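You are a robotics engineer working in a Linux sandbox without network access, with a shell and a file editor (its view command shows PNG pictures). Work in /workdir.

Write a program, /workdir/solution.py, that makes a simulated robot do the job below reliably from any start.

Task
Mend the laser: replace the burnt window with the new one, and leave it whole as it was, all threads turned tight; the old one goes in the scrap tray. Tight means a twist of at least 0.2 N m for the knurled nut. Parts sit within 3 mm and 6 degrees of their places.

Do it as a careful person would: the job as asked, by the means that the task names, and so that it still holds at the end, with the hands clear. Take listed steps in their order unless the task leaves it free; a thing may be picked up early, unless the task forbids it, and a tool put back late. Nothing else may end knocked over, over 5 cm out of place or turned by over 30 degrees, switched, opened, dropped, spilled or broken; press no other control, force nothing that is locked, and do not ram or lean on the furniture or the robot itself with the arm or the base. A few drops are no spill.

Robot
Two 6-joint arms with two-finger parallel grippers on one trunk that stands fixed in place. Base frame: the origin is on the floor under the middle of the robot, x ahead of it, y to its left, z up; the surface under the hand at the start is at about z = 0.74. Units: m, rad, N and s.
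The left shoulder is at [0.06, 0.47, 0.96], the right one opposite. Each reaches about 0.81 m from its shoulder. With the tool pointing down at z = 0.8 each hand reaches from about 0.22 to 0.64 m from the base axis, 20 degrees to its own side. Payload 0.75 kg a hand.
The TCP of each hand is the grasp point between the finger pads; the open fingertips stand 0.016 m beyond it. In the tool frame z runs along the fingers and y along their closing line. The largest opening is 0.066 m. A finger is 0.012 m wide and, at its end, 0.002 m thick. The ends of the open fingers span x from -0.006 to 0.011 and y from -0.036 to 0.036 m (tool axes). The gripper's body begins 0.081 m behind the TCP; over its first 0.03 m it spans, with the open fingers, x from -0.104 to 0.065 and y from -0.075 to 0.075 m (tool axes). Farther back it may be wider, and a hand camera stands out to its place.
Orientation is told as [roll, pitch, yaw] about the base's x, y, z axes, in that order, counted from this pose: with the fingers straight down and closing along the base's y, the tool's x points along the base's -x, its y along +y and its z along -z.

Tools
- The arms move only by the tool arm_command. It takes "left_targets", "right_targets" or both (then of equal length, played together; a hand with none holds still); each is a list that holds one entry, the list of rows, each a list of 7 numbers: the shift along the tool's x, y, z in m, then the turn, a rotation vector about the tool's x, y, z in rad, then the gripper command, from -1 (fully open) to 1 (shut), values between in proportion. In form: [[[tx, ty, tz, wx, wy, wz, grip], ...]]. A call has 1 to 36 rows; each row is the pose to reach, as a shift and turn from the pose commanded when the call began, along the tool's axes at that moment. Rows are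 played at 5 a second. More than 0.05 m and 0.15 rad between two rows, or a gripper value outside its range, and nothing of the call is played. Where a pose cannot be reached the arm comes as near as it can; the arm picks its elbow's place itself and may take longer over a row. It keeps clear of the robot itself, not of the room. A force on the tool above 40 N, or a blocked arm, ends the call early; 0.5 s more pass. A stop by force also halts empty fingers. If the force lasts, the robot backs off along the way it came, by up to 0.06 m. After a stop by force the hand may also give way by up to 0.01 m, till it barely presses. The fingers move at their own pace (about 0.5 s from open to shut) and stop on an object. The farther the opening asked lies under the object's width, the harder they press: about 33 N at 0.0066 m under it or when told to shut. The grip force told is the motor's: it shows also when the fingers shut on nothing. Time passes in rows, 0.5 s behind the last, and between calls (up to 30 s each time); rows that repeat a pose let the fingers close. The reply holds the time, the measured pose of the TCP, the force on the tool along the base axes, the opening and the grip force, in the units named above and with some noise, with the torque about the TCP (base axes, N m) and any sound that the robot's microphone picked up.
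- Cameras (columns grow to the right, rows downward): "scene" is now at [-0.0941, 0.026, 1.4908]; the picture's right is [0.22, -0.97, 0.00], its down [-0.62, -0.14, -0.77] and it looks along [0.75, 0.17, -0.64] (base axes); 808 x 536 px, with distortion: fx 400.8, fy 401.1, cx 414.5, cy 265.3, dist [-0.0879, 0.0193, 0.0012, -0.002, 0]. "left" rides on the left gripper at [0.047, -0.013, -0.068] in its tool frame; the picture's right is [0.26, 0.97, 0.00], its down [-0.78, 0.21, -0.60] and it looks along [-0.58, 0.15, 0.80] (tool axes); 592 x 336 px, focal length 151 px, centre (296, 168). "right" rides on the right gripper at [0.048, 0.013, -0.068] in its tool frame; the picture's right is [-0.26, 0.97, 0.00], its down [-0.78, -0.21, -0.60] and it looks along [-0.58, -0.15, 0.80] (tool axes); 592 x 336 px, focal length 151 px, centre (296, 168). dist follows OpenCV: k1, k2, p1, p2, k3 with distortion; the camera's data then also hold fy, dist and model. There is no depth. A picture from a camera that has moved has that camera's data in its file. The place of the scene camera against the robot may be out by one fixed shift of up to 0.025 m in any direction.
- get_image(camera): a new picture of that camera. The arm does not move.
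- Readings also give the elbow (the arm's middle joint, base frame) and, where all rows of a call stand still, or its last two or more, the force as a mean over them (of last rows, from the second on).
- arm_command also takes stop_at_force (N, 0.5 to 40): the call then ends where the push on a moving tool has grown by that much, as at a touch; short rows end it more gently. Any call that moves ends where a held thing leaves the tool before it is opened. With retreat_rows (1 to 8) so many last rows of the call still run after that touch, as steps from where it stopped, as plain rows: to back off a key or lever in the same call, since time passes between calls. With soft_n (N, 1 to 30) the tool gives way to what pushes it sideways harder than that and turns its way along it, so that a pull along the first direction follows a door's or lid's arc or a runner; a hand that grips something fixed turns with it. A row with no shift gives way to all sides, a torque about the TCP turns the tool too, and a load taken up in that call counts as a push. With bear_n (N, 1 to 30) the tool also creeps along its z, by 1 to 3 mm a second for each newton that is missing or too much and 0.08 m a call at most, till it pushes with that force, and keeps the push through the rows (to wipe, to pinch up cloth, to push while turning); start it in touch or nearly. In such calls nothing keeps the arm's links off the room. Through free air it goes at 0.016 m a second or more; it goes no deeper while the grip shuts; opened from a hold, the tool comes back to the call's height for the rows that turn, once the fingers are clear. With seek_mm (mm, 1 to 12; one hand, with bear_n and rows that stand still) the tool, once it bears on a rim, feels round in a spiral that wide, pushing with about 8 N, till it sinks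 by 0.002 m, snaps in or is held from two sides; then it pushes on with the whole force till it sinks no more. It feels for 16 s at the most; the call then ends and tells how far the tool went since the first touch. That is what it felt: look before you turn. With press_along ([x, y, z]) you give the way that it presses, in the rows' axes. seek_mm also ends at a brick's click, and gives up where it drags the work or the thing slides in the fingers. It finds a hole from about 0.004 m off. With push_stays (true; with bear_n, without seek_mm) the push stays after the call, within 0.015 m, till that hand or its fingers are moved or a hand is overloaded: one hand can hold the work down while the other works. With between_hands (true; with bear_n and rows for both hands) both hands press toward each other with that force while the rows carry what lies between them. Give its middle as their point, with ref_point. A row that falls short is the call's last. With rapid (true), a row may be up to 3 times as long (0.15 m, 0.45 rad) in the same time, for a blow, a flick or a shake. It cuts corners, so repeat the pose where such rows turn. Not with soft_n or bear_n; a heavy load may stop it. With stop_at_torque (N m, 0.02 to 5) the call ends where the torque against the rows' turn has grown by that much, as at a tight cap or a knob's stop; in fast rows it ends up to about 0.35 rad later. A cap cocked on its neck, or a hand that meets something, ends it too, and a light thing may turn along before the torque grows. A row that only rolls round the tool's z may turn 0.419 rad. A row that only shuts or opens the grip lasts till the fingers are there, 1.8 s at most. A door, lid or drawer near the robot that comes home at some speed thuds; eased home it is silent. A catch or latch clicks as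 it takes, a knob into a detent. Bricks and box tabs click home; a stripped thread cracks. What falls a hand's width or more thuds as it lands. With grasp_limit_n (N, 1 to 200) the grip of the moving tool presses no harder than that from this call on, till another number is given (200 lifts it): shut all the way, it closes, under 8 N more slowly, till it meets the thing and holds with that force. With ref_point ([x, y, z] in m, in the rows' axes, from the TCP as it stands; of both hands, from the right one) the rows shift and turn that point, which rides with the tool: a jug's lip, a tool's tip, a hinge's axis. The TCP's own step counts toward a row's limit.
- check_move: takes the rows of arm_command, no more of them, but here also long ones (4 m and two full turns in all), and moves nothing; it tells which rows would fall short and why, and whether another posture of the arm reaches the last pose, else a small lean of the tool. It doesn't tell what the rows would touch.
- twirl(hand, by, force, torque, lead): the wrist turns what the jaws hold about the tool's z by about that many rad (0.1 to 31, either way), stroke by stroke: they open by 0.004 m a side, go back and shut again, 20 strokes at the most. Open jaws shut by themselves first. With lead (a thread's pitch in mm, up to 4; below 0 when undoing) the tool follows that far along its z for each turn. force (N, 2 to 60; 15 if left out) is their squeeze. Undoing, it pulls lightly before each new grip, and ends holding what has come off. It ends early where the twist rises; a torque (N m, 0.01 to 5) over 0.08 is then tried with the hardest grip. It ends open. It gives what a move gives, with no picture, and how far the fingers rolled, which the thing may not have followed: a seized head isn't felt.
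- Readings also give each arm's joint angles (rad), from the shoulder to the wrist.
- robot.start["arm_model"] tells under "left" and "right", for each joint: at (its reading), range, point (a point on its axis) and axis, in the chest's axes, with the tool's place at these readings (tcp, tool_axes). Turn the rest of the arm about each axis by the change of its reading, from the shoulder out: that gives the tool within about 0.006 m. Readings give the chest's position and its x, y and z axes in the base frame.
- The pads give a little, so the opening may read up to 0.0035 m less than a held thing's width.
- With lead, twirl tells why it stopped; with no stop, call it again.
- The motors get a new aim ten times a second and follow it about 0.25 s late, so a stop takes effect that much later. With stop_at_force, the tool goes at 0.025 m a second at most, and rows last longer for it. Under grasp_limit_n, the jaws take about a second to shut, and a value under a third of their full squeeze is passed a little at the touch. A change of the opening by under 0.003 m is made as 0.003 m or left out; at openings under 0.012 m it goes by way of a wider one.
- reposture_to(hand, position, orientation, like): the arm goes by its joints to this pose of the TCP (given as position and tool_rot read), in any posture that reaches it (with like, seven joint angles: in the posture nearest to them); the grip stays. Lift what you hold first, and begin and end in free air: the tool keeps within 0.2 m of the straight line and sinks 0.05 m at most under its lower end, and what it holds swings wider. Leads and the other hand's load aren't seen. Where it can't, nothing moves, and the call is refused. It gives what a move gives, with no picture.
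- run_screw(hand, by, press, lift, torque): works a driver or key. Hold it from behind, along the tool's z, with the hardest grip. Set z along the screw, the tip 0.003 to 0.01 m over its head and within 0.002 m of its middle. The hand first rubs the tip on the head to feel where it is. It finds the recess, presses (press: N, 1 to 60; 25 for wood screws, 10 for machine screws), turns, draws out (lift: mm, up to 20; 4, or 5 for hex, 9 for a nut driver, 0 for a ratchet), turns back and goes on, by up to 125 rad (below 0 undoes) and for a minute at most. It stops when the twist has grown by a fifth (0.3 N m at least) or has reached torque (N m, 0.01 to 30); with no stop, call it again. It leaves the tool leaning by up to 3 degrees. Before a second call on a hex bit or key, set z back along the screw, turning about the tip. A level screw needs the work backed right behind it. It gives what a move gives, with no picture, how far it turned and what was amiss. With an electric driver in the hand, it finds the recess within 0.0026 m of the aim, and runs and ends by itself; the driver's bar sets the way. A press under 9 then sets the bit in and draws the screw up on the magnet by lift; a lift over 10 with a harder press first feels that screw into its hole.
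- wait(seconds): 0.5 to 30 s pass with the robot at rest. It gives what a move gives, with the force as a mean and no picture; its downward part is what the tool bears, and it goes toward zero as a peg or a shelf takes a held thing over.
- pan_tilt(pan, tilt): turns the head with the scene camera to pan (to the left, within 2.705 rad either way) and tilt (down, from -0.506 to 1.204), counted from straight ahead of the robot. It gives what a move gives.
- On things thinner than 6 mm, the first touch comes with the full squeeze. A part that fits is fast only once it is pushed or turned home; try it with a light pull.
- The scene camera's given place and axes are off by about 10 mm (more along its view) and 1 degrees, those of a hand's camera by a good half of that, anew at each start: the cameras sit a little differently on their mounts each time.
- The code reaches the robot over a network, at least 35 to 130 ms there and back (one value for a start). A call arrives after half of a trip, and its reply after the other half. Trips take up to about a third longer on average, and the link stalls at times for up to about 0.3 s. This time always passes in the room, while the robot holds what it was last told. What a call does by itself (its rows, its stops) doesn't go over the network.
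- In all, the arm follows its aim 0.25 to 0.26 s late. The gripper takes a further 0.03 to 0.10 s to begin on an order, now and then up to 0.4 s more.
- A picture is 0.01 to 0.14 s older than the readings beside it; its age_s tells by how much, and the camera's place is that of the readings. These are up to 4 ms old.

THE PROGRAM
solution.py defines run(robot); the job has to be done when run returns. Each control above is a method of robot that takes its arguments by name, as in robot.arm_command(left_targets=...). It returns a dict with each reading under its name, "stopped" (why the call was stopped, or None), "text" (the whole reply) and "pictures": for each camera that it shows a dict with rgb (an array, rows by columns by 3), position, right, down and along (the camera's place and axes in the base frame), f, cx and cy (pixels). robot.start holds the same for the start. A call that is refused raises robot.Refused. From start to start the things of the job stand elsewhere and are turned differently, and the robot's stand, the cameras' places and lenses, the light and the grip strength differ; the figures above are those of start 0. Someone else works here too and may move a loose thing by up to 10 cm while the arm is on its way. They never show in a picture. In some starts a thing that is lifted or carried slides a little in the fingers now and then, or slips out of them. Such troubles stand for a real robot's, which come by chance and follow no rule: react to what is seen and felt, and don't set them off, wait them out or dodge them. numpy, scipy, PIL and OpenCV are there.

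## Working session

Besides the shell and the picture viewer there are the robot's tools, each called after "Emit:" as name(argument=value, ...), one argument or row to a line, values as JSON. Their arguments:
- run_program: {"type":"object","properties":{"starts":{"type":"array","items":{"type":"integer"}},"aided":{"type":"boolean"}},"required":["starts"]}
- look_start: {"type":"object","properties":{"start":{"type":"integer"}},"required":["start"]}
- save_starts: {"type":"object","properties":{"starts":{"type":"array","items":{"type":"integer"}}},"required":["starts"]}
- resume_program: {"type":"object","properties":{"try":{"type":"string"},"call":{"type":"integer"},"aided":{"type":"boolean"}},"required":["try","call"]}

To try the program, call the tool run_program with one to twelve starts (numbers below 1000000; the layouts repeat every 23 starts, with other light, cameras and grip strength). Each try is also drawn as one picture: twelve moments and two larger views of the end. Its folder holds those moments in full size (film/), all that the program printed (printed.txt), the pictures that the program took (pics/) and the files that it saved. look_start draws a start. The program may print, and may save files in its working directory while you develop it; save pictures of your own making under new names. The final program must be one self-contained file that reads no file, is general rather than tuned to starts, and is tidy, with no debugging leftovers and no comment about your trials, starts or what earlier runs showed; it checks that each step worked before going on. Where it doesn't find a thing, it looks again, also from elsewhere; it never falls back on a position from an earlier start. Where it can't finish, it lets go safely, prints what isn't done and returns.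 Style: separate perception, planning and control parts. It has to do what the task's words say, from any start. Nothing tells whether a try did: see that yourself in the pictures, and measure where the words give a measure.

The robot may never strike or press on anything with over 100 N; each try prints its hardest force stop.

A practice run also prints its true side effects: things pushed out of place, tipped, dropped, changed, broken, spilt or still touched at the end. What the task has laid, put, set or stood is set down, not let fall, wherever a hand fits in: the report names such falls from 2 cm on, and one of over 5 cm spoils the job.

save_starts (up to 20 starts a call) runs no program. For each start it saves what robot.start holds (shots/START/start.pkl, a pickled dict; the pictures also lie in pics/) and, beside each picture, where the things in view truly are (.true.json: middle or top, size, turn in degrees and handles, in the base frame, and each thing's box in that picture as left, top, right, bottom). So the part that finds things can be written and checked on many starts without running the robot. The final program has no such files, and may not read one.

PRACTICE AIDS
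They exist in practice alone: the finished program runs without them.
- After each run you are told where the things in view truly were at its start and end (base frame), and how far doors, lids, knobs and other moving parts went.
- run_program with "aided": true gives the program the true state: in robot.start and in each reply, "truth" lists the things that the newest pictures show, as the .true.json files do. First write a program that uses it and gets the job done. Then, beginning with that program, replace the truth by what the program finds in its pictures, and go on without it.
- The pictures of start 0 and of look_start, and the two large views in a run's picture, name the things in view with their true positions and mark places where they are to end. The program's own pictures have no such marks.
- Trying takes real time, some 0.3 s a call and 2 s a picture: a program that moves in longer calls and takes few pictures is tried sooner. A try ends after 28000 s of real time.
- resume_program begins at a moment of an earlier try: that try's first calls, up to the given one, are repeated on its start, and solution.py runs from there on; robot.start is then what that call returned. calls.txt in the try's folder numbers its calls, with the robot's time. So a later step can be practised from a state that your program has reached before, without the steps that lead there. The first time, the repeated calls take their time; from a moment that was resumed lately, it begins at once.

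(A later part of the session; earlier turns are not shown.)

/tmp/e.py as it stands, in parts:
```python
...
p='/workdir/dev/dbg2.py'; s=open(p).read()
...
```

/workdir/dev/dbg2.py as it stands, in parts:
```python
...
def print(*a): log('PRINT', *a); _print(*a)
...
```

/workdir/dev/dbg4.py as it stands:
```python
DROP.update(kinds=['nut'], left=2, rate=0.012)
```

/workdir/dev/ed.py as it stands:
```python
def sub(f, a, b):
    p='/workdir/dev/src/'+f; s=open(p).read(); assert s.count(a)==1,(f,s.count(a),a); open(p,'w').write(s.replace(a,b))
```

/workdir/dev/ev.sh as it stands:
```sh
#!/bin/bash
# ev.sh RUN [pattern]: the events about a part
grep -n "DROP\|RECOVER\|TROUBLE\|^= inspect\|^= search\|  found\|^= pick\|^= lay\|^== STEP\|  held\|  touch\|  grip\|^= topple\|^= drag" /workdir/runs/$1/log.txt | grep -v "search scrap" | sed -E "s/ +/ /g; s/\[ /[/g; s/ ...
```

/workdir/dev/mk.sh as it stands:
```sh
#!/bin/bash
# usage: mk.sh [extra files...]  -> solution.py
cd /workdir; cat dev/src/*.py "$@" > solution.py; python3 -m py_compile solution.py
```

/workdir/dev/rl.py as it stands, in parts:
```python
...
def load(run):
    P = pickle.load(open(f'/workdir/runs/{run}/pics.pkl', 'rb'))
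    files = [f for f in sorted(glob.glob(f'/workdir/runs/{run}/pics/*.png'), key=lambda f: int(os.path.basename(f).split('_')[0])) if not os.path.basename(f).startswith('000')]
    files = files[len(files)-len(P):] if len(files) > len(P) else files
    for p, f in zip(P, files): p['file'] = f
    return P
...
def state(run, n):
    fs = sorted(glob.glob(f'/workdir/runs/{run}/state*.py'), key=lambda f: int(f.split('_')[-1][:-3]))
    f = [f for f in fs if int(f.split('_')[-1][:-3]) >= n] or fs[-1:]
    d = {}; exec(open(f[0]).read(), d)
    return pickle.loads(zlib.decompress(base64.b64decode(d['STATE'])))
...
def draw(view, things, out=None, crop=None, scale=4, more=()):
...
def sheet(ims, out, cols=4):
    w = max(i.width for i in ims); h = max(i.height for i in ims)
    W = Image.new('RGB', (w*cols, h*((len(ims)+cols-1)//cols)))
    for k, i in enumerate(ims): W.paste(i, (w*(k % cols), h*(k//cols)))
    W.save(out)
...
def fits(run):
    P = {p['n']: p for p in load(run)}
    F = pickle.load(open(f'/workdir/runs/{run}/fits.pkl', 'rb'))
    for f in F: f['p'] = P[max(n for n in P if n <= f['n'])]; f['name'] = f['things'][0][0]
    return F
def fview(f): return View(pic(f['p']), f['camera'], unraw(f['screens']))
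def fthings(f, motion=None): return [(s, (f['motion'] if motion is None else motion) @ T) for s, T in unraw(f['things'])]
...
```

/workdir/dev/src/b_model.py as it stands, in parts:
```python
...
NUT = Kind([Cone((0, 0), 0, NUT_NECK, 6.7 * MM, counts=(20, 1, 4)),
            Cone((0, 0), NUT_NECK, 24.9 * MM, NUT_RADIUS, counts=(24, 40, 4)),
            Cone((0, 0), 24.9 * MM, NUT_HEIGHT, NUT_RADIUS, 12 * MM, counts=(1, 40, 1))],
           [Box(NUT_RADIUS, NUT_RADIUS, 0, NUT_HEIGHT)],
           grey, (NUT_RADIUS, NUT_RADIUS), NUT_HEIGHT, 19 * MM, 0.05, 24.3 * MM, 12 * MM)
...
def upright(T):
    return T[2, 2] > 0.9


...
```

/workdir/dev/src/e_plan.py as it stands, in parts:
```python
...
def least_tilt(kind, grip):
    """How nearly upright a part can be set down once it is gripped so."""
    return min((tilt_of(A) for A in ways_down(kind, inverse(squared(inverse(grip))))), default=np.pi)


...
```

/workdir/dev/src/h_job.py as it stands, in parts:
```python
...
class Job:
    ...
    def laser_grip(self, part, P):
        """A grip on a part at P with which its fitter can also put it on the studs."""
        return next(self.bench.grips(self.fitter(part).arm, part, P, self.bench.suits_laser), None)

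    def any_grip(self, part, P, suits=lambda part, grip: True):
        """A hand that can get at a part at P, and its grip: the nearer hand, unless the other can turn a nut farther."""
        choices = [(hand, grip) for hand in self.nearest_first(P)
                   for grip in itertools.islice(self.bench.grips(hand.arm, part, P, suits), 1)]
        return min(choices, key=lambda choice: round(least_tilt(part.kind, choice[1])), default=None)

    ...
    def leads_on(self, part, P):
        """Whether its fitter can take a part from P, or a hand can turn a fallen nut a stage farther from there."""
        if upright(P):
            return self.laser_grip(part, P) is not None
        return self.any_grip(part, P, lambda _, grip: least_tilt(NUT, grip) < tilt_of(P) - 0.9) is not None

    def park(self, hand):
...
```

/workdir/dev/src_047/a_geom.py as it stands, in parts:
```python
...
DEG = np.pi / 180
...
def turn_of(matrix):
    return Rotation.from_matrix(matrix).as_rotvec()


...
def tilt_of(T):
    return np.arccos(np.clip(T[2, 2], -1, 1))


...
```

```bash
cd /workdir; cat > /tmp/e1.py <<'EOF'
exec(open('/workdir/dev/ed.py').read())
sub('h_job.py','''        """Whether its fitter can take a part from P, or a hand can turn a fallen nut a stage farther from there."""
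        if upright(P):
            return self.laser_grip(part, P) is not None
        return self.any_grip(part, P, lambda _, grip: least_tilt(NUT, grip) < tilt_of(P) - 0.9) is not None
''','''        """Whether its fitter can take a part from P, or the next grip there turns a fallen nut a stage farther."""
        def turns(_, grip):
            return least_tilt(NUT, grip) < tilt_of(P) - 0.9
        if upright(P):
            return self.laser_grip(part, P) is not None
        return self.any_grip(part, P, turns) is not None and turns(part, self.any_grip(part, P)[1])
''')
EOF
python3 /tmp/e1.py; dev/mk.sh; (timeout 500 python3 dev/t_nut.py 1 45 > /tmp/n1.txt &  timeout 500 python3 dev/t_nut.py 2 45 > /tmp/n2.txt; wait); cat /tmp/n1.txt /tmp/n2.txt
```

```text
0.40 +0.41 t180 l+26 102 l+31 7 1.1s
0.32 -0.07 t180 r+26 102 r+31 7 0.8s
0.36 +0.04 t180 l+26 102 l+31 7 1.2s
0.41 -0.15 t180 r+26 102 r+31 7 0.8s
0.31 -0.04 t 90 r+0 65 r-15 13 1.2s
0.27 -0.21 t180 r+26 102 r+31 7 0.8s
0.30 -0.01 t180 l+26 102 l+31 7 1.1s
0.26 +0.42 t 65 l-26 0 0.3s
0.45 +0.25 t 65 l+15 0 0.3s
0.57 -0.41 t 90 r+31 7 0.4s
0.22 +0.13 t 65 l-52 0 0.3s
0.43 -0.22 t 65 r+15 0 0.3s
0.53 +0.16 t 90 l-0 65 l+5 7 0.6s
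0.52 -0.28 t 90 r+26 13 0.3s
0.54 +0.33 t 90 l+0e 90 r+31 7 1.2s
0.30 -0.44 t 90 r+31 7 0.3s
0.45 +0.27 t180 l+26 102 l+31 7 1.2s
0.25 -0.02 t 65 NO GRIP 0.0s
0.43 -0.43 t 90 r+31 7 0.4s
0.57 +0.29 t 65 l+5 7 0.3s
0.29 +0.24 t 90 l+0 65 l-15 13 0.5s
0.53 -0.39 t 90 r-52 0 0.3s
0.34 -0.16 t 90 r+31 7 0.4s
0.26 -0.09 t 65 r-0 65 r-15 13 1.2s
0.36 -0.35 t180 r+26 102 r+31 7 0.8s
0.35 +0.20 t 65 l-26 0 0.3s
0.55 +0.12 t 90 l-5 65 l-15 13 0.6s
0.29 -0.22 t180 r+26 102 r+31 7 0.7s
0.30 +0.24 t180 l+26 102 l+31 7 1.1s
0.34 -0.07 t 90 r+31 7 0.3s
0.38 +0.08 t 65 l-21 65 l+15 0 0.6s
0.34 -0.05 t 90 r+31 7 0.4s
0.23 -0.27 t 65 NO GRIP 0.0s
0.57 +0.17 t 90 l+26 13 0.3s
0.22 -0.01 t 65 l+36 65 l-15 13 0.5s
0.35 -0.18 t180 r+26 102 r+31 7 0.7s
0.24 +0.21 t 90 l+10e 90 l-52 0 0.5s
0.30 -0.18 t 65 r+15 0 0.4s
0.21 -0.20 t180 r+31 102 r+31 7 0.8s
0.25 -0.06 t 90 r+5 65 r-15 13 1.1s
0.36 +0.12 t 90 l-26 65 l+5 7 0.7s
0.35 -0.28 t 90 r+31 7 0.4s
0.57 -0.03 t 90 NO GRIP 0.1s
0.23 -0.36 t 90 r+15 90 r+26 13 4.0s
0.47 +0.31 t180 l+26 102 l+31 7 1.2s
0.36 +0.01 t 90 l+10 65 l-15 13 0.6s
0.37 +0.35 t 65 NO GRIP 0.4s
0.53 -0.00 t180 NO GRIP 0.6s
0.40 -0.26 t 90 r+31 7 0.3s
0.21 +0.18 t 65 NO GRIP 0.0s
0.53 -0.10 t 65 r-41 65 r+15 0 0.7s
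0.43 +0.24 t 90 l+31 7 0.6s
0.26 -0.29 t 65 r-0 65 r-15 13 1.1s
0.24 -0.43 t 90 r+15 90 r+26 13 4.1s
0.37 -0.01 t 90 l-31e 90 r+31 7 1.0s
0.40 +0.39 t 90 l-10 65 l+5 7 0.7s
0.31 +0.38 t 65 l+15 0 0.3s
0.20 -0.18 t 65 r+36 0 0.4s
0.24 -0.40 t180 r+26 102 r+31 7 0.8s
0.37 -0.16 t  0  0.0s
0.34 +0.02 t180 l+26 102 l+31 7 1.2s
0.25 -0.26 t 90 r+10 65 r-15 13 1.1s
0.44 -0.19 t 65 r+15 0 0.3s
0.58 -0.40 t 90 r+31 7 0.3s
0.51 -0.39 t180 r+26 102 r+31 7 0.7s
0.52 -0.40 t 90 r+31 7 0.3s
0.44 -0.37 t180 r+26 102 r+31 7 0.7s
0.35 -0.05 t  0  0.1s
0.53 +0.04 t 65 NO GRIP 0.1s
0.59 +0.09 t 90 l-26 65 l+5 7 0.6s
0.21 +0.34 t 65 NO GRIP 0.0s
0.23 -0.45 t180 r+26 102 r+31 7 0.7s
0.27 -0.22 t 90 r+31 7 0.3s
0.53 -0.34 t180 r+26 102 r+31 7 0.7s
0.48 -0.37 t 90 r+31 7 0.4s
```

```bash
cd /workdir; rm -rf dev/src_048; cp -r dev/src dev/src_048; dev/mk.sh dev/dbg.py dev/dbg2.py dev/dbg3.py dev/dbg4.py
```

```text
(no output)
```

Emit:
run_program(
  starts=[323,324,325,326,327,328,329,330,331,332,333,334],
  aided=true,
)

```text
start 323: the program ran to its end; ended at 1676 s after 703 calls; force stops 0; side effects: none; picture: runs/048_start323/film.png
truly, at the start (base frame, m): new window middle [0.503, -0.221, 0.75], turned -97.0 degrees; air jet block middle [0.443, 0.01, 0.84], turned -90.0 degrees; copper nozzle middle [0.443, 0.01, 0.865], turned -90.0 degrees; knurled nut middle [0.443, 0.058, 0.868], turned -90.0 degrees; knurled nut middle [0.443, -0.038, 0.868], turned -90.0 degrees; burnt window middle [0.443, 0.01, 0.826], turned -90.0 degrees; scrap tray top [0.448, 0.28, 0.744], turned -90.0 degrees; clean pad middle [0.451, -0.198, 0.742], turned -79.0 degrees; scrap tray middle [0.448, 0.28, 0.755], turned -90.0 degrees
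truly, at the end (base frame, m): new window middle [0.303, -0.031, 0.746], turned -92.0 degrees; air jet block middle [0.443, 0.01, 0.84], turned -90.0 degrees; copper nozzle middle [0.443, 0.01, 0.865], turned -90.0 degrees; knurled nut middle [0.528, 0.466, 0.753], turned -94.0 degrees; knurled nut middle [0.443, -0.038, 0.868], turned -90.0 degrees; burnt window middle [0.443, 0.01, 0.826], turned -90.0 degrees; scrap tray top [0.449, 0.286, 0.744], turned -89.0 degrees; scrap tray middle [0.449, 0.286, 0.755], turned -89.0 degrees; clean pad middle [0.451, -0.198, 0.742], turned -79.0 degrees
Could not yet take off the left nut: dropped for practice.
Could not yet take off the left nut: it slipped out of the fingers.
Could not yet take off the left nut: no hand can get at the left nut.
Could not yet take off the left nut: no hand can get at the left nut.
Could not yet take off the left nut: the left nut is nowhere to be seen.
Stopped: the left nut is nowhere to be seen. Not done: take off the left nut; take off the right nut; take off the nozzle; take off the air jet block; put the burnt window into the scrap tray; put on the new window; put on the air jet block; put on the nozzle; screw the left nut tight; screw the right nut tight; leave the burnt window in the scrap tray.

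start 324: the program ran to its end; ended at 1557 s after 835 calls; force stops 1, the hardest at 40 N; side effects: none; picture: runs/048_start324/film.png
truly, at the start (base frame, m): new window middle [0.322, -0.173, 0.75], turned 57.0 degrees; air jet block middle [0.443, 0.01, 0.84], turned -90.0 degrees; copper nozzle middle [0.443, 0.01, 0.865], turned -90.0 degrees; knurled nut middle [0.443, 0.058, 0.868], turned -90.0 degrees; knurled nut middle [0.443, -0.038, 0.868], turned -90.0 degrees; burnt window middle [0.443, 0.01, 0.826], turned -90.0 degrees; scrap tray top [0.448, 0.28, 0.744], turned -90.0 degrees; clean pad middle [0.318, -0.115, 0.742], turned -92.0 degrees; scrap tray middle [0.448, 0.28, 0.755], turned -90.0 degrees
truly, at the end (base frame, m): new window middle [0.444, 0.009, 0.826], turned 90.0 degrees; air jet block middle [0.444, 0.009, 0.84], turned -90.0 degrees; copper nozzle middle [0.444, 0.009, 0.865], turned -90.0 degrees; knurled nut middle [0.443, 0.058, 0.868], turned -152.0 degrees; knurled nut middle [0.443, -0.038, 0.868], turned 29.0 degrees; burnt window middle [0.447, 0.282, 0.75], turned -89.0 degrees; scrap tray top [0.448, 0.28, 0.744], turned -90.0 degrees; scrap tray middle [0.448, 0.28, 0.755], turned -90.0 degrees; clean pad middle [0.318, -0.115, 0.742], turned -92.0 degrees
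Could not yet take off the left nut: dropped for practice.
Could not yet screw the left nut tight: dropped for practice.
The laser is mended, and the burnt window lies in the scrap tray.

start 325: the program ran to its end; ended at 1883 s after 970 calls; force stops 0; side effects: none; picture: runs/048_start325/film.png
truly, at the start (base frame, m): new window middle [0.496, -0.105, 0.746], turned 8.0 degrees; air jet block middle [0.443, 0.01, 0.84], turned -90.0 degrees; copper nozzle middle [0.443, 0.01, 0.865], turned -90.0 degrees; knurled nut middle [0.443, 0.058, 0.868], turned -90.0 degrees; knurled nut middle [0.443, -0.038, 0.868], turned -90.0 degrees; burnt window middle [0.443, 0.01, 0.826], turned -90.0 degrees; scrap tray top [0.448, 0.28, 0.744], turned -90.0 degrees; scrap tray middle [0.448, 0.28, 0.755], turned -90.0 degrees; clean pad middle [0.428, -0.24, 0.742], turned -90.0 degrees
truly, at the end (base frame, m): new window middle [0.444, 0.009, 0.826], turned 90.0 degrees; air jet block middle [0.444, 0.009, 0.84], turned -90.0 degrees; copper nozzle middle [0.444, 0.009, 0.865], turned -90.0 degrees; knurled nut middle [0.443, 0.058, 0.868], turned 57.0 degrees; knurled nut middle [0.443, -0.038, 0.868], turned 18.0 degrees; burnt window middle [0.45, 0.278, 0.75], turned -90.0 degrees; scrap tray top [0.448, 0.28, 0.744], turned -90.0 degrees; scrap tray middle [0.448, 0.28, 0.755], turned -90.0 degrees; clean pad middle [0.428, -0.24, 0.742], turned -90.0 degrees
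Could not yet take off the left nut: dropped for practice.
Could not yet take off the left nut: dropped for practice.
The laser is mended, and the burnt window lies in the scrap tray.

start 326: the program ran to its end; ended at 564 s after 270 calls; force stops 0; side effects: none; picture: runs/048_start326/film.png
truly, at the start (base frame, m): new window middle [0.439, -0.178, 0.75], turned 43.0 degrees; air jet block middle [0.443, 0.01, 0.84], turned -90.0 degrees; copper nozzle middle [0.443, 0.01, 0.865], turned -90.0 degrees; knurled nut middle [0.443, 0.058, 0.868], turned -90.0 degrees; knurled nut middle [0.443, -0.038, 0.868], turned -90.0 degrees; burnt window middle [0.443, 0.01, 0.826], turned -90.0 degrees; scrap tray top [0.448, 0.28, 0.744], turned -90.0 degrees; clean pad middle [0.429, -0.265, 0.742], turned -99.0 degrees; scrap tray middle [0.448, 0.28, 0.755], turned -90.0 degrees
truly, at the end (base frame, m): new window middle [0.297, -0.033, 0.746], turned -88.0 degrees; air jet block middle [0.443, 0.01, 0.84], turned -90.0 degrees; copper nozzle middle [0.443, 0.01, 0.865], turned -90.0 degrees; knurled nut middle [0.499, 0.347, 0.757], turned 94.0 degrees; knurled nut middle [0.443, -0.038, 0.868], turned -90.0 degrees; burnt window middle [0.443, 0.01, 0.826], turned -90.0 degrees; scrap tray top [0.457, 0.283, 0.744], turned -95.0 degrees; scrap tray middle [0.457, 0.283, 0.755], turned -95.0 degrees; clean pad middle [0.429, -0.265, 0.742], turned -99.0 degrees
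Could not yet take off the left nut: dropped for practice.
Could not yet take off the left nut: no hand can get at the left nut.
Could not yet take off the left nut: no hand can get at the left nut.
Could not yet take off the left nut: no hand can get at the left nut.
Could not yet take off the left nut: no hand can get at the left nut.
Stopped: no hand can get at the left nut. Not done: take off the left nut; take off the right nut; take off the nozzle; take off the air jet block; put the burnt window into the scrap tray; put on the new window; put on the air jet block; put on the nozzle; screw the left nut tight; screw the right nut tight; leave the burnt window in the scrap tray.

start 327: the program ran to its end; ended at 4144 s after 1809 calls; force stops 0; side effects: none; picture: runs/048_start327/film.png
truly, at the start (base frame, m): new window middle [0.42, -0.211, 0.75], turned -36.0 degrees; air jet block middle [0.493, 0.11, 0.84], turned -90.0 degrees; copper nozzle middle [0.493, 0.11, 0.865], turned -90.0 degrees; knurled nut middle [0.493, 0.158, 0.868], turned -90.0 degrees; knurled nut middle [0.493, 0.062, 0.868], turned -90.0 degrees; burnt window middle [0.493, 0.11, 0.826], turned -90.0 degrees; scrap tray top [0.498, 0.38, 0.744], turned -90.0 degrees; clean pad middle [0.47, -0.188, 0.742], turned -123.0 degrees
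truly, at the end (base frame, m): new window middle [0.494, 0.109, 0.826], turned -90.0 degrees; air jet block middle [0.494, 0.109, 0.84], turned -90.0 degrees; copper nozzle middle [0.494, 0.109, 0.865], turned -90.0 degrees; knurled nut middle [0.493, 0.158, 0.868], turned 126.0 degrees; knurled nut middle [0.493, 0.062, 0.868], turned 56.0 degrees; burnt window middle [0.499, 0.389, 0.75], turned -90.0 degrees; scrap tray top [0.497, 0.386, 0.744], turned -90.0 degrees; scrap tray middle [0.497, 0.386, 0.755], turned -90.0 degrees; clean pad middle [0.47, -0.188, 0.742], turned -123.0 degrees
Could not yet take off the left nut: dropped for practice.
Could not yet take off the left nut: dropped for practice.
Could not yet take off the left nut: the left nut is nowhere to be seen.
Could not yet take off the left nut: the left nut is nowhere to be seen.
The laser is mended, and the burnt window lies in the scrap tray.

start 328: the program ran to its end; ended at 1668 s after 922 calls; force stops 0; side effects: none; picture: runs/048_start328/film.png
truly, at the start (base frame, m): new window middle [0.533, -0.06, 0.75], turned -177.0 degrees; air jet block middle [0.493, 0.11, 0.84], turned -90.0 degrees; copper nozzle middle [0.493, 0.11, 0.865], turned -90.0 degrees; knurled nut middle [0.493, 0.158, 0.868], turned -90.0 degrees; knurled nut middle [0.493, 0.062, 0.868], turned -90.0 degrees; burnt window middle [0.493, 0.11, 0.826], turned -90.0 degrees; scrap tray top [0.498, 0.38, 0.744], turned -90.0 degrees; clean pad middle [0.539, -0.105, 0.742], turned -58.0 degrees
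truly, at the end (base frame, m): new window middle [0.494, 0.11, 0.826], turned -90.0 degrees; air jet block middle [0.494, 0.11, 0.84], turned -90.0 degrees; copper nozzle middle [0.494, 0.109, 0.865], turned -90.0 degrees; knurled nut middle [0.493, 0.158, 0.868], turned 16.0 degrees; knurled nut middle [0.493, 0.062, 0.868], turned 61.0 degrees; burnt window middle [0.499, 0.382, 0.75], turned -90.0 degrees; scrap tray top [0.498, 0.38, 0.744], turned -90.0 degrees; scrap tray middle [0.498, 0.38, 0.755], turned -90.0 degrees
Could not yet take off the left nut: dropped for practice.
Could not yet take off the left nut: dropped for practice.
Could not yet put on the new window: the new window is not where it was.
The laser is mended, and the burnt window lies in the scrap tray.

start 329: the program ran to its end; ended at 1012 s after 558 calls; force stops 5, the hardest at 40 N; side effects: none; picture: runs/048_start329/film.png
truly, at the start (base frame, m): new window middle [0.509, -0.223, 0.75], turned -152.0 degrees; air jet block middle [0.443, 0.01, 0.84], turned -90.0 degrees; copper nozzle middle [0.443, 0.01, 0.865], turned -90.0 degrees; knurled nut middle [0.443, 0.058, 0.868], turned -90.0 degrees; knurled nut middle [0.443, -0.038, 0.868], turned -90.0 degrees; burnt window middle [0.443, 0.01, 0.826], turned -90.0 degrees; scrap tray top [0.448, 0.28, 0.744], turned -90.0 degrees; scrap tray middle [0.448, 0.28, 0.755], turned -90.0 degrees; clean pad middle [0.523, -0.177, 0.742], turned -89.0 degrees
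truly, at the end (base frame, m): new window middle [0.242, 0.022, 0.746], turned 95.0 degrees; air jet block middle [0.327, 0.152, 0.747], turned -88.0 degrees; copper nozzle middle [0.339, 0.33, 0.758], turned -88.0 degrees; knurled nut middle [0.404, 0.433, 0.753], turned 107.0 degrees; knurled nut middle [0.431, -0.138, 0.753], turned -167.0 degrees; burnt window middle [0.448, 0.283, 0.75], turned -90.0 degrees; scrap tray top [0.446, 0.281, 0.744], turned -91.0 degrees; scrap tray middle [0.446, 0.281, 0.755], turned -91.0 degrees
Could not yet put on the new window: the new window is not where it was.
Could not yet put on the new window: the right arm did not get through.
Could not yet put on the new window: the right arm did not get through.
Could not yet put on the new window: the right arm did not get through.
Could not yet put on the new window: the right arm did not get through.
Stopped: the right arm did not get through. Not done: put on the new window; put on the air jet block; put on the nozzle; screw the left nut tight; screw the right nut tight; leave the burnt window in the scrap tray.

start 330: the program ran to its end; ended at 1386 s after 730 calls; force stops 0; side effects: none; picture: runs/048_start330/film.png
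truly, at the start (base frame, m): new window middle [0.517, -0.035, 0.746], turned 161.0 degrees; air jet block middle [0.443, 0.11, 0.84], turned -90.0 degrees; copper nozzle middle [0.443, 0.11, 0.865], turned -90.0 degrees; knurled nut middle [0.443, 0.158, 0.868], turned -90.0 degrees; knurled nut middle [0.443, 0.062, 0.868], turned -90.0 degrees; burnt window middle [0.443, 0.11, 0.826], turned -90.0 degrees; scrap tray top [0.448, 0.38, 0.744], turned -90.0 degrees; clean pad middle [0.428, -0.14, 0.742], turned -90.0 degrees; scrap tray middle [0.448, 0.38, 0.755], turned -90.0 degrees
truly, at the end (base frame, m): new window middle [0.444, 0.109, 0.826], turned -90.0 degrees; air jet block middle [0.444, 0.109, 0.84], turned -90.0 degrees; copper nozzle middle [0.444, 0.11, 0.865], turned -90.0 degrees; knurled nut middle [0.443, 0.158, 0.868], turned 10.0 degrees; knurled nut middle [0.443, 0.062, 0.868], turned 22.0 degrees; burnt window middle [0.448, 0.382, 0.75], turned -89.0 degrees; scrap tray top [0.448, 0.38, 0.744], turned -90.0 degrees; scrap tray middle [0.448, 0.38, 0.755], turned -90.0 degrees; clean pad middle [0.428, -0.14, 0.742], turned -90.0 degrees
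Could not yet screw the left nut tight: dropped for practice.
The laser is mended, and the burnt window lies in the scrap tray.

start 331: the program ran to its end; ended at 1066 s after 479 calls; force stops 0; side effects: none; picture: runs/048_start331/film.png
truly, at the start (base frame, m): new window middle [0.34, -0.082, 0.746], turned -77.0 degrees; air jet block middle [0.443, 0.01, 0.84], turned -90.0 degrees; copper nozzle middle [0.443, 0.01, 0.865], turned -90.0 degrees; knurled nut middle [0.443, 0.058, 0.868], turned -90.0 degrees; knurled nut middle [0.443, -0.038, 0.868], turned -90.0 degrees; burnt window middle [0.443, 0.01, 0.826], turned -90.0 degrees; scrap tray top [0.448, 0.28, 0.744], turned -90.0 degrees; scrap tray middle [0.448, 0.28, 0.755], turned -90.0 degrees; clean pad middle [0.428, -0.24, 0.742], turned -90.0 degrees; leaflet middle [0.652, -0.024, 0.873], turned -96.0 degrees
truly, at the end (base frame, m): new window middle [0.34, -0.082, 0.746], turned -78.0 degrees; air jet block middle [0.443, 0.01, 0.84], turned -90.0 degrees; copper nozzle middle [0.443, 0.01, 0.865], turned -90.0 degrees; knurled nut middle [0.382, 0.138, 0.753], turned -78.0 degrees; knurled nut middle [0.352, -0.105, 0.766], turned 110.0 degrees; burnt window middle [0.443, 0.01, 0.826], turned -90.0 degrees; scrap tray top [0.448, 0.28, 0.744], turned -90.0 degrees; scrap tray middle [0.448, 0.28, 0.755], turned -90.0 degrees; clean pad middle [0.428, -0.24, 0.742], turned -90.0 degrees
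Could not yet take off the left nut: dropped for practice.
Could not yet take off the right nut: dropped for practice.
Could not yet take off the right nut: no hand can get at the right nut.
Could not yet take off the right nut: no hand can get at the right nut.
Could not yet take off the right nut: no hand can get at the right nut.
Could not yet take off the right nut: no hand can get at the right nut.
Stopped: no hand can get at the right nut. Not done: take off the right nut; take off the nozzle; take off the air jet block; put the burnt window into the scrap tray; put on the new window; put on the air jet block; put on the nozzle; screw the left nut tight; screw the right nut tight; leave the burnt window in the scrap tray.

start 332: the program ran to its end; ended at 1954 s after 790 calls; force stops 0; side effects: none; picture: runs/048_start332/film.png
truly, at the start (base frame, m): new window middle [0.327, -0.259, 0.75], turned -55.0 degrees; air jet block middle [0.443, 0.01, 0.84], turned -90.0 degrees; copper nozzle middle [0.443, 0.01, 0.865], turned -90.0 degrees; knurled nut middle [0.443, 0.058, 0.868], turned -90.0 degrees; knurled nut middle [0.443, -0.038, 0.868], turned -90.0 degrees; burnt window middle [0.443, 0.01, 0.826], turned -90.0 degrees; scrap tray top [0.448, 0.28, 0.744], turned -90.0 degrees; clean pad middle [0.356, -0.203, 0.742], turned -103.0 degrees; scrap tray middle [0.448, 0.28, 0.755], turned -90.0 degrees
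truly, at the end (base frame, m): new window middle [0.304, -0.031, 0.746], turned -91.0 degrees; air jet block middle [0.443, 0.01, 0.84], turned -90.0 degrees; copper nozzle middle [0.443, 0.01, 0.865], turned -90.0 degrees; knurled nut middle [0.394, 0.187, 0.752], turned 82.0 degrees; knurled nut middle [0.443, -0.038, 0.868], turned -90.0 degrees; burnt window middle [0.443, 0.01, 0.826], turned -90.0 degrees; scrap tray top [0.449, 0.292, 0.744], turned -94.0 degrees; scrap tray middle [0.449, 0.292, 0.755], turned -94.0 degrees; clean pad middle [0.356, -0.203, 0.742], turned -103.0 degrees
Could not yet take off the left nut: dropped for practice.
Could not yet take off the left nut: the left nut is nowhere to be seen.
Could not yet take off the left nut: the left nut is nowhere to be seen.
Could not yet take off the left nut: the left nut is nowhere to be seen.
Could not yet take off the left nut: the left nut is nowhere to be seen.
Stopped: the left nut is nowhere to be seen. Not done: take off the left nut; take off the right nut; take off the nozzle; take off the air jet block; put the burnt window into the scrap tray; put on the new window; put on the air jet block; put on the nozzle; screw the left nut tight; screw the right nut tight; leave the burnt window in the scrap tray.

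start 333: the program ran to its end; ended at 1619 s after 882 calls; force stops 0; side effects: none; picture: runs/048_start333/film.png
truly, at the start (base frame, m): new window middle [0.389, -0.183, 0.75], turned -59.0 degrees; air jet block middle [0.443, 0.01, 0.84], turned -90.0 degrees; copper nozzle middle [0.443, 0.01, 0.865], turned -90.0 degrees; knurled nut middle [0.443, 0.058, 0.868], turned -90.0 degrees; knurled nut middle [0.443, -0.038, 0.868], turned -90.0 degrees; burnt window middle [0.443, 0.01, 0.826], turned -90.0 degrees; scrap tray top [0.448, 0.28, 0.744], turned -90.0 degrees; clean pad middle [0.333, -0.21, 0.742], turned -111.0 degrees; scrap tray middle [0.448, 0.28, 0.755], turned -90.0 degrees; leaflet middle [0.745, -0.094, 0.873], turned -83.0 degrees
truly, at the end (base frame, m): new window middle [0.444, 0.009, 0.826], turned -90.0 degrees; air jet block middle [0.444, 0.009, 0.84], turned -90.0 degrees; copper nozzle middle [0.444, 0.009, 0.865], turned -90.0 degrees; knurled nut middle [0.443, 0.058, 0.868], turned -12.0 degrees; knurled nut middle [0.443, -0.038, 0.868], turned 26.0 degrees; burnt window middle [0.452, 0.28, 0.75], turned -90.0 degrees; scrap tray top [0.448, 0.28, 0.744], turned -90.0 degrees; scrap tray middle [0.448, 0.28, 0.755], turned -90.0 degrees; clean pad middle [0.333, -0.21, 0.742], turned -111.0 degrees
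Could not yet take off the left nut: dropped for practice.
Could not yet take off the left nut: dropped for practice.
Could not yet put on the air jet block: the air jet block is not where it was.
The laser is mended, and the burnt window lies in the scrap tray.

start 334: the program ran to its end; ended at 697 s after 332 calls; force stops 0; side effects: none; picture: runs/048_start334/film.png
truly, at the start (base frame, m): new window middle [0.542, -0.178, 0.75], turned -111.0 degrees; air jet block middle [0.443, 0.01, 0.84], turned -90.0 degrees; copper nozzle middle [0.443, 0.01, 0.865], turned -90.0 degrees; knurled nut middle [0.443, 0.058, 0.868], turned -90.0 degrees; knurled nut middle [0.443, -0.038, 0.868], turned -90.0 degrees; burnt window middle [0.443, 0.01, 0.826], turned -90.0 degrees; scrap tray top [0.448, 0.28, 0.744], turned -90.0 degrees; clean pad middle [0.533, -0.239, 0.742], turned -77.0 degrees; scrap tray middle [0.448, 0.28, 0.755], turned -90.0 degrees
truly, at the end (base frame, m): new window middle [0.302, -0.027, 0.746], turned -89.0 degrees; air jet block middle [0.443, 0.01, 0.84], turned -90.0 degrees; copper nozzle middle [0.443, 0.01, 0.865], turned -90.0 degrees; knurled nut middle [0.185, 0.139, 0.753], turned -52.0 degrees; knurled nut middle [0.443, -0.038, 0.868], turned -90.0 degrees; burnt window middle [0.443, 0.01, 0.826], turned -90.0 degrees; scrap tray top [0.448, 0.28, 0.744], turned -90.0 degrees; scrap tray middle [0.448, 0.28, 0.755], turned -90.0 degrees; clean pad middle [0.533, -0.239, 0.742], turned -77.0 degrees
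Could not yet take off the left nut: dropped for practice.
Could not yet take off the left nut: no hand can get at the left nut.
Could not yet take off the left nut: no hand can get at the left nut.
Could not yet take off the left nut: no hand can get at the left nut.
Could not yet take off the left nut: no hand can get at the left nut.
Stopped: no hand can get at the left nut. Not done: take off the left nut; take off the right nut; take off the nozzle; take off the air jet block; put the burnt window into the scrap tray; put on the new window; put on the air jet block; put on the nozzle; screw the left nut tight; screw the right nut tight; leave the burnt window in the scrap tray.
```

```bash
cd /workdir; dev/ev.sh 048_start329 | tail -32; grep -n "TROUBLE" runs/048_start329/log.txt
```

```text
566: found [293.6 -26.3 740.3] [1.3 -1.9 -175.8] [([296 -17 746] 95 0) ([448 283 750] -90 0)]
571:!! TROUBLE in _find: the new window is not where it was
574:-- RECOVER state06_392
588:= search new window [240.2 13.7 740. ] [0. 0. 5.1] [([242 22 746] 95 0) ([448 283 750] -90 0)]
595:= search air jet block [323.8 145.1 740. ] [0. 0. 2.1] [([327 152 747] -88 0)]
602: found [244.5 15.6 740.1] [0. 1.4 1.8] [([242 22 746] 95 0) ([448 283 750] -90 0)]
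607: found [245.7 14.3 739.1] [-0.8 2.6 1.5] [([242 22 746] 95 0) ([448 283 750] -90 0)]
622:!! TROUBLE in settle: the right arm did not get through
625:-- RECOVER state06_423
639:= search new window [240.2 13.7 740. ] [0. 0. 5.1] [([242 22 746] 95 0) ([448 283 750] -90 0)]
646:= search air jet block [323.7 145.1 740. ] [0. 0. 2.2] [([327 152 747] -88 0)]
653: found [244.6 15.2 739.7] [-0.2 1.2 1.8] [([242 22 746] 95 0) ([448 283 750] -90 0)]
659: found [245.5 14.8 739.6] [-1. 2. 1.6] [([242 22 746] 95 0) ([448 283 750] -90 0)]
676:!! TROUBLE in settle: the right arm did not get through
679:-- RECOVER state06_457
693:= search new window [240.2 13.7 740. ] [0. 0. 5.1] [([242 22 746] 95 0) ([448 283 750] -90 0)]
700:= search air jet block [323.8 145.2 740. ] [0. 0. 2.2] [([327 152 747] -88 0)]
707: found [244.8 15.1 740. ] [-0.1 0.9 1.8] [([242 22 746] 95 0) ([448 283 750] -90 0)]
712: found [246. 14.2 739.4] [-0.8 1.7 1.4] [([242 22 746] 95 0) ([448 283 750] -90 0)]
728:!! TROUBLE in settle: the right arm did not get through
731:-- RECOVER state06_489
745:= search new window [240.2 13.8 740. ] [0. 0. 5.1] [([242 22 746] 95 0) ([448 283 750] -90 0)]
752:= search air jet block [323.8 145.1 740. ] [0. 0. 2.2] [([327 152 747] -88 0)]
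759: found [244.3 15.2 740. ] [-0.2 1.1 1.8] [([242 22 746] 95 0) ([448 283 750] -90 0)]
764: found [245.8 14.5 739.7] [-0.8 2. 1.5] [([242 22 746] 95 0) ([448 283 750] -90 0)]
781:!! TROUBLE in settle: the right arm did not get through
784:-- RECOVER state06_522
798:= search new window [240.2 13.7 740. ] [0. 0. 5.1] [([242 22 746] 95 0) ([448 283 750] -90 0)]
805:= search air jet block [323.9 145.2 740. ] [0. 0. 2.3] [([327 152 747] -88 0)]
812: found [244.7 15. 740.1] [-0.1 0.8 1.7] [([242 22 746] 95 0) ([448 283 750] -90 0)]
817: found [246.2 14.6 740. ] [-0.9 1.2 1.5] [([242 22 746] 95 0) ([448 283 750] -90 0)]
832:!! TROUBLE in settle: the right arm did not get through
571:!! TROUBLE in _find: the new window is not where it was
622:!! TROUBLE in settle: the right arm did not get through
676:!! TROUBLE in settle: the right arm did not get through
728:!! TROUBLE in settle: the right arm did not get through
781:!! TROUBLE in settle: the right arm did not get through
832:!! TROUBLE in settle: the right arm did not get through
```

```bash
cd /workdir; cat dev/src/e_chain.py; cat dev/tr.sh
```

```text
# ======================================================================
# Planning: what an arm can reach
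# ======================================================================

BASE, SHOULDER, ELBOW, ROLL = 0, 1, 2, 5
HAND_LENGTH = 0.1997
FULL_OPENING = 66 * MM


def hand_pose(place, yaw, lean=(0, 0, 0)):
    return pose(place, turn(lean) @ turn(UP * yaw) @ TOOL_DOWN)


def heading(T):
    """Splits a tool's orientation into its yaw and its lean."""
    axis = np.cross(UP, -T[:3, 2])
    lean = unit(axis) * np.arctan2(np.linalg.norm(axis), -T[2, 2])
    return yaw_of(turn(-lean) @ T[:3, :3] @ TOOL_DOWN), lean


def wrist_of(T):
    return T[:3, 3] - HAND_LENGTH * T[:3, 2]


def shares(steps):
    """How much of a move of so many steps is done after each row, easing in and out."""
    speeds = np.ones(int(steps) + 1)
    if steps > 2:
        speeds = np.r_[0.25, 0.5, 0.75, speeds[2:], 0.65, 0.3]
    return np.cumsum(speeds) / speeds.sum()


class Chain:
    """The six turning joints of one arm, as the robot describes them."""

    JOINTS = [0, 1, 3, 4, 5, 6]
    REACH = 0.603

    def __init__(self, start, side):
        model = start["arm_model"][side]
        chest = pose(start["chest position"], np.array(start["chest axes"]).T)
        self.rest = np.array(model["at"])[self.JOINTS]
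        self.range = np.array(model["range"])[self.JOINTS]
        self.points = carry(chest, np.array(model["point"])[self.JOINTS])
        self.axes = np.array([unit(chest[:3, :3] @ model["axis"][j]) for j in self.JOINTS])
        self.home = chest @ pose(model["tcp"], nearest_turn(np.array(model["tool_axes"]).T))
        self.shoulder, self.sign = self.points[SHOULDER], 1 if side == "left" else -1

    def tool(self, angles):
        """The tool's pose, and how it shifts and turns with each joint."""
        T, axes, points = np.eye(4), [], []
        for axis, point, spin in zip(self.axes, self.points, turn(self.axes * (angles - self.rest)[:, None])):
            axes.append(T[:3, :3] @ axis)
            points.append(carry(T, point))
            T = T @ pose(point - spin @ point, spin)
        T = T @ self.home
        return T, np.vstack([np.cross(axes, T[:3, 3] - np.array(points)).T, np.array(axes).T])

    def solve(self, goal, angles):
        """The joint angles for a pose, in the posture of the given ones."""
        for _ in range(40):
            T, rates = self.tool(angles)
            miss = np.concatenate(gap(T, goal))
            if abs(miss).max() < 1e-5:
                break
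            step = np.linalg.solve(rates.T @ rates + 1e-6 * np.eye(6), rates.T @ miss)
            angles = angles + step / max(1, abs(step).max() / 0.25)
            angles[ELBOW] = max(angles[ELBOW], 0.3)
        return angles

    def with_shoulder(self, angles, shoulder):
        """The same place of the tool from another shoulder angle, at the cost of a slight tilt."""
        rates = self.tool(angles)[1] * np.array([1, 1, 1, 0.02, 0.02, 0.02])[:, None]
        change = shoulder - angles[SHOULDER]
        others = np.linalg.lstsq(np.delete(rates, SHOULDER, axis=1), -rates[:, SHOULDER] * change, rcond=None)[0]
        return angles + np.insert(others, SHOULDER, change)

    def arc(self, angles, shoulder, elbow):
        """Poses along a turn of shoulder and elbow, with the hand's orientation kept."""
        start = self.tool(angles)[0]
        change = np.array([0, shoulder, elbow, 0, 0, 0])
        return [shifted(start, wrist_of(self.tool(angles + share * change)[0]) - wrist_of(start))
                for share in shares(max(abs(shoulder) / 0.035, abs(elbow) / 0.07))]

    def tuck(self, T, by):
        """Poses that swing the hand toward the shoulder about the wrist."""
        axis = unit(np.cross(UP, wrist_of(T) - self.shoulder))
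        about = pose(wrist_of(T))
        return [about @ pose(axes=turn(axis * by * share)) @ inverse(about) @ T for share in shares(by / 0.1)]

    def radius(self, T):
        return np.linalg.norm((T[:3, 3] - self.shoulder)[:2])

    def stretch(self, T):
        return np.linalg.norm(wrist_of(T) - self.shoulder)

    def bearing(self, T):
        away = wrist_of(T) - self.shoulder
        return np.arctan2(-self.sign * away[1], away[0])

    def roll(self, T):
        return wrap(self.bearing(T) + self.sign * heading(T)[0])

    def within_reach(self, T, stretch=REACH):
        """Leans a pose about its TCP until the wrist can be there."""
        for _ in range(6):
            excess = self.stretch(T) - stretch
            if excess < 1e-5:
                break
            axis = np.cross(T[:3, 2], unit(wrist_of(T) - self.shoulder))
            T = pose(T[:3, 3], turn(axis * excess / HAND_LENGTH / max(axis @ axis, 0.2)) @ T[:3, :3])
        return T

    def reaches(self, T, stretch=0.59):
        """Whether a pose leaves every joint some room."""
        if not 0.2 < self.stretch(T) < stretch or abs(self.roll(T)) > 2.85:
            return False
        angles = self.solve(T, np.array([self.bearing(T), 0.6, 1.2, 0.0, 1.3, self.roll(T)]))
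        room = np.minimum(angles - self.range[:, 0], self.range[:, 1] - angles)
        return bool((room > (0.1, 0.04, 0.1, 0.1, 0.1, 0.12)).all())

    def path(self, start, goal, pace):
        """Poses along the straight way, turning as the roll joint allows."""
        (yaw0, lean0), (yaw1, lean1) = heading(start), heading(goal)
        swing = wrap(yaw1 - yaw0)
        needed = self.sign * (self.roll(goal) - self.roll(start) - self.bearing(goal) + self.bearing(start))
        swing += 2 * np.pi * np.round((needed - swing) / (2 * np.pi))
        shift = goal[:3, 3] - start[:3, 3]
        steps = max(np.linalg.norm(shift) / pace, abs(swing) / 0.125, np.linalg.norm(lean1 - lean0) / 0.1)
        return [hand_pose(start[:3, 3] + s * shift, yaw0 + s * swing, lean0 + s * (lean1 - lean0))
                for s in shares(steps)]


#!/bin/bash
# tr.sh run k before [after]: log lines around the k-th TROUBLE
f=/workdir/runs/$1/log.txt; n=$(grep -n "TROUBLE" $f | sed -n "$2p" | cut -d: -f1)
sed -n "$((n-$3)),$((n+${4:-0}))p" $f | grep -v "^PRINT" | sed -E 's/ +/ /g; s/\[ /[/g; s/ T\[[^]]*\]//; s/ gf[0-9.]+//' | cut -c1-${W:-210}
```

```bash
cd /workdir; dev/tr.sh 048_start329 2 26; echo; dev/tr.sh 048_start329 1 14 ; ls runs/048_start329/pics | tail -40 | head -20
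```

```text
#403 t753 arm r 2r [0. 0. 0.] g-0.80 p[285.6 -411.1 1055.8] r[4.5 1.2 1.3] F[1.3 -0.5 -0.4] w60.0 
#404 t757 arm r 17r [12.4 315.8 140.6] g-0.80 p[264.5 -89.7 938.8] r[-7.3 11.2 -70. ] F[-7.4 -9.8 -2.7] w60.0 
#405 t759 arm r 8r [59.3 19.8 24.6] g-0.80 p[257.4 -23.8 916.5] r[-11.6 9.7 -84.5] F[-4.8 -7.7 -3.5] w60.0 
#406 t762 arm r 10r [-14.5 16.5 75.4] g-0.80 p[258.4 -21.8 840. ] r[-11.2 10.4 -84.5] F[3.8 7.2 0.6] w60.0 
#407 image right
 fit 0.80 111 [0.1 1.4 -3.3] [4.6 1.5 0.1]
 found [244.5 15.6 740.1] [0. 1.4 1.8] [('new ', [242.0, 22.0, 746.0], 95.0, 0), ('burn', [448.0, 283.0, 750.0], -90.0, 0)]
#408 t765 arm r 11r [-2.7 3.9 49.3] g-0.80 p[253.6 -16.3 792.9] r[-12.9 10.4 -88.3] F[-1.6 -1.8 0.5] w60.0 
 settle True 0 [-0.8 -0.7 -1.4] [-0.2 0. 0.2] st 0.484
#409 image right
 fit 0.82 105 [-0.8 1.2 -0.3] [1.3 -1.3 -1. ]
 found [245.7 14.3 739.1] [-0.8 2.6 1.5] [('new ', [242.0, 22.0, 746.0], 95.0, 0), ('burn', [448.0, 283.0, 750.0], -90.0, 0)]
#410 t768 arm r 13r [-2.3 3.1 29.5] g-0.80 p[250.3 -13.9 767.4] r[-13.8 9.6 -88.6] F[-2.1 -7.2 4. ] w60.0 
#411 t769 arm r 1r [-2.9 -0.8 3.7] g-0.80 p[251.2 -12.6 766.8] r[-13.2 10.7 -88.5] F[4.5 7.3 8.8] w59.6 
#412 t770 arm r 4r [0. -0.1 -0.3] g-0.80 p[250.8 -12.5 767. ] r[-13.6 10.1 -88.1] F[-3.8 -5.5 4.9] w59.8 
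#413 t771 arm r 1r [-2.1 -0.7 3.6] g-0.80 p[251. -12.4 766.6] r[-13. 10.5 -88.7] F[6.4 8.1 9.3] w59.6 
#414 t772 arm r 4r [-0.3 1.6 -1.4] g-0.80 p[251. -12.3 767. ] r[-13.6 10.1 -88.4] F[4.4 6.2 10. ] w59.8 
#415 t773 arm r 1r [-1.8 -2.3 4.4] g-0.80 p[251.1 -12.5 766.7] r[-13.2 10.7 -88.8] F[6.4 7.4 12.2] w59.6 
#416 t775 arm r 4r [0.3 -0. -0.8] g-0.80 p[250.8 -12.3 766.9] r[-13.6 10.1 -88.4] F[3.7 4. 10.7] w59.8 
#417 t776 arm r 1r [-2.4 -0.7 3.8] g-0.80 p[251. -12.6 766.6] r[-13. 10.9 -88.7] F[6.7 8.8 13.3] w59.8 
#418 t777 arm r 4r [0.1 0.9 -1.4] g-0.80 p[250.9 -12.4 766.8] r[-13.6 10.1 -88.3] F[4.9 6.1 12.3] w59.8 
 settle False 8 [-2.3 -2.9 -5.2] [-0.7 0.5 -0.2] st 0.488
#419 t779 arm r 10r [-3. -0.8 -8.5] g-0.80 p[247.4 -18.4 767.1] r[-14.6 8.7 -88.1] F[5.3 11.9 6.5] w59.8 
#420 t782 arm r 10r [4.7 0.6 8.2] g-0.80 p[248.3 -17.7 766.6] r[-14.5 8.8 -89.4] F[2.8 -2.7 19.4] w58.7 
#421 t784 arm r 5r [-0. 0.5 2.8] g-0.80 p[248.5 -17.7 766.5] r[-14.5 8.9 -89.4] F[-3.7 -14. 22.7] w58.2 
#422 t785 arm r 5r [-0.5 0.6 2.8] g-0.80 p[247.9 -17.9 767.1] r[-14.7 8.8 -89.4] F[-3.8 -4.5 3.9] w59.3 stopped in row 4 (right hand): the force on the tool passed its limit at 40 N (the readings are from after
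!! TROUBLE in settle: the right arm did not get through

#383 t715 arm l 1r [0. 0. 0.] g-0.80 p[443.8 302.1 798.3] r[-3.8 12.7 82.6] F[5.4 -1.4 -2.9] w59.3 
== STEP put on the new window t=715 real=1032
#384 t716 arm l 2r [0. 0. 0.] g-0.80 p[443.6 302.1 798.2] r[-3.8 12.6 82.6] F[5.4 -1.5 -1.4] w59.3 
#385 t718 arm l 10r [7.8 -4.8 -24.6] g-0.80 p[442.7 302.1 821.5] r[-3.6 12.6 82.8] F[0.2 1.3 -1.3] w59.3 
#386 t721 arm l 12r [19.8 -6.8 -88.3] g-0.80 p[442.9 301.7 912.7] r[-4. 12.7 82.7] F[-5. 1.5 -4. ] w59.3 
#387 t726 arm l 18r [309.2 111. 59.5] g-0.80 p[300.8 3.8 912.8] r[-5.3 12.7 83.3] F[-4.6 8.8 -2.3] w59.3 
#388 t728 arm l 12r [-19.6 9.1 80.3] g-0.80 p[301.3 2. 831.8] r[-5.4 13.1 83.1] F[2.2 -4.1 -1.1] w59.3 
#389 image left
 fit 0.85 144 [0.4 -0.1 4.1] [9.7 -1.6 -0.6]
 found [293.6 -26.3 740.3] [1.3 -1.9 -175.8] [('new ', [296.0, -17.0, 746.0], 95.0, 0), ('burn', [448.0, 283.0, 750.0], -90.0, 0)]
#390 t732 arm l 12r [0.7 13.1 49. ] g-0.80 p[291.1 -9.1 783.3] r[-5.7 13.8 87.4] F[-1.9 4.1 -1.2] w59.3 
 settle True 0 [0.1 0.2 0.2] [0.1 0.1 -0.2] st 0.481
#391 image left
 fit 0.18 114 [0.5 -0.3 0. ] [4.1 -2.1 1.2]
!! TROUBLE in _find: the new window is not where it was
487_right.json
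487_right.png
490_right.json
490_right.png
514_scene.json
514_scene.png
515_scene.json
515_scene.png
516_scene.json
516_scene.png
517_scene.json
517_scene.png
522_right.json
522_right.png
524_right.json
524_right.png
547_scene.json
547_scene.png
548_scene.json
548_scene.png
```

```bash
cd /workdir; ls runs/048_start329/pics | grep png | sed -n 95,125p | tr '\n' ' '; cat dev/rl.py | head -60
```

```text
"""offline replay helpers: exec with the current model"""
import glob, pickle, zlib, base64, json, os
from PIL import Image, ImageDraw
src = ''.join(open(f).read() for f in sorted(glob.glob('/workdir/dev/src/*.py')))
exec(src)
np.set_printoptions(precision=2, suppress=True, linewidth=200)
def load(run):
    P = pickle.load(open(f'/workdir/runs/{run}/pics.pkl', 'rb'))
    files = [f for f in sorted(glob.glob(f'/workdir/runs/{run}/pics/*.png'), key=lambda f: int(os.path.basename(f).split('_')[0])) if not os.path.basename(f).startswith('000')]
    files = files[len(files)-len(P):] if len(files) > len(P) else files
    for p, f in zip(P, files): p['file'] = f
    return P
def pic(p):
    return dict(p['pic'], rgb=np.array(Image.open(p['file']).convert('RGB')))
def state(run, n):
    fs = sorted(glob.glob(f'/workdir/runs/{run}/state*.py'), key=lambda f: int(f.split('_')[-1][:-3]))
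    f = [f for f in fs if int(f.split('_')[-1][:-3]) >= n] or fs[-1:]
    d = {}; exec(open(f[0]).read(), d)
    return pickle.loads(zlib.decompress(base64.b64decode(d['STATE'])))
def reading(p):
    s = p['cam']
    return pose(p['read'][s+'_position'], Rotation.from_euler('xyz', p['read'][s+'_tool_rot']).as_matrix() @ TOOL_DOWN)
def draw(view, things, out=None, crop=None, scale=4, more=()):
    im = Image.fromarray(view.rgb); im = im.resize((im.width*scale, im.height*scale), Image.BICUBIC); d = ImageDraw.Draw(im)
    for th, col in [(things, (0, 255, 0))] + [(m, (255, 0, 0)) for m in more]:
        for x, y in (view.project(view.marks(th)[0]) + 0.5) * scale: d.ellipse((x-1, y-1, x+1, y+1), fill=col)
    if crop == 'auto':
        at = view.project(view.marks(things)[0]); c = (at.min(0)+at.max(0))/2; h = max((at.max(0)-at.min(0)).max()/2+12, 40)
        crop = (*(c-h), *(c+h)); im = im.crop([int(v*scale) for v in crop]).resize((400, 400), Image.BICUBIC)
    elif crop: im = im.crop([v*scale for v in crop])
    if out: im.save(out)
    return im
def sheet(ims, out, cols=4):
    w = max(i.width for i in ims); h = max(i.height for i in ims)
    W = Image.new('RGB', (w*cols, h*((len(ims)+cols-1)//cols)))
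    for k, i in enumerate(ims): W.paste(i, (w*(k % cols), h*(k//cols)))
    W.save(out)
def unraw(things):
    out = []
    for sh, T in things:
        if isinstance(sh, str): sh = getattr(globals()[sh], 'shape', globals()[sh])
        else:
            hs = []
            for c, pl in sh:
                h = Hull.__new__(Hull); h.corners, h.planes = c, pl; hs.append(h)
            sh = hs
        out.append((sh, T))
    return out
def fits(run):
    P = {p['n']: p for p in load(run)}
    F = pickle.load(open(f'/workdir/runs/{run}/fits.pkl', 'rb'))
    for f in F: f['p'] = P[max(n for n in P if n <= f['n'])]; f['name'] = f['things'][0][0]
    return F
def fview(f): return View(pic(f['p']), f['camera'], unraw(f['screens']))
def fthings(f, motion=None): return [(s, (f['motion'] if motion is None else motion) @ T) for s, T in unraw(f['things'])]
def refit(f): return Fit(fview(f), unraw(f['things']), f['pivot'], f['doubt'], f['tries'])
def show(fs, out='/tmp/a.png', cols=4):
    ims = []
    for f in fs:
        im = draw(fview(f), fthings(f), crop='auto'); ImageDraw.Draw(im).text((3, 3), f"{f['n']} {f['name']} {f['score']:.2f}", fill=(255, 255, 0)); ims.append(im)
```

```bash
cd /workdir; cat > /tmp/v.py <<'EOF'
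exec(open('/workdir/dev/rl.py').read())
F=fits('048_start329')
fs=[f for f in F if f['n'] in (389,407,409) ]
ims=[draw(fview(f),fthings(f),scale=2) for f in fs]
P=load('048_start329'); ims.append(Image.open([p for p in P if p['n']>423 and p['cam']=='scene'][0]['file']))
sheet(ims,'/tmp/a.png',2)
for f in fs: print(f['n'],f['score'],f['camera'][:3,3])
print(state('048_start329',423)['hands'][1][1]['offset'], turn_of(state('048_start329',423)['hands'][1][1]['twist'])/DEG)
EOF
python3 /tmp/v.py
```

```text
389 0.8461580888080104 [ 0.31 -0.03  0.92]
407 0.798368239487472 [0.28 0.01 0.91]
409 0.8161052716008129 [0.28 0.02 0.86]
[ 0.   -0.01 -0.  ] [-4.34 -2.39 -0.99]
```

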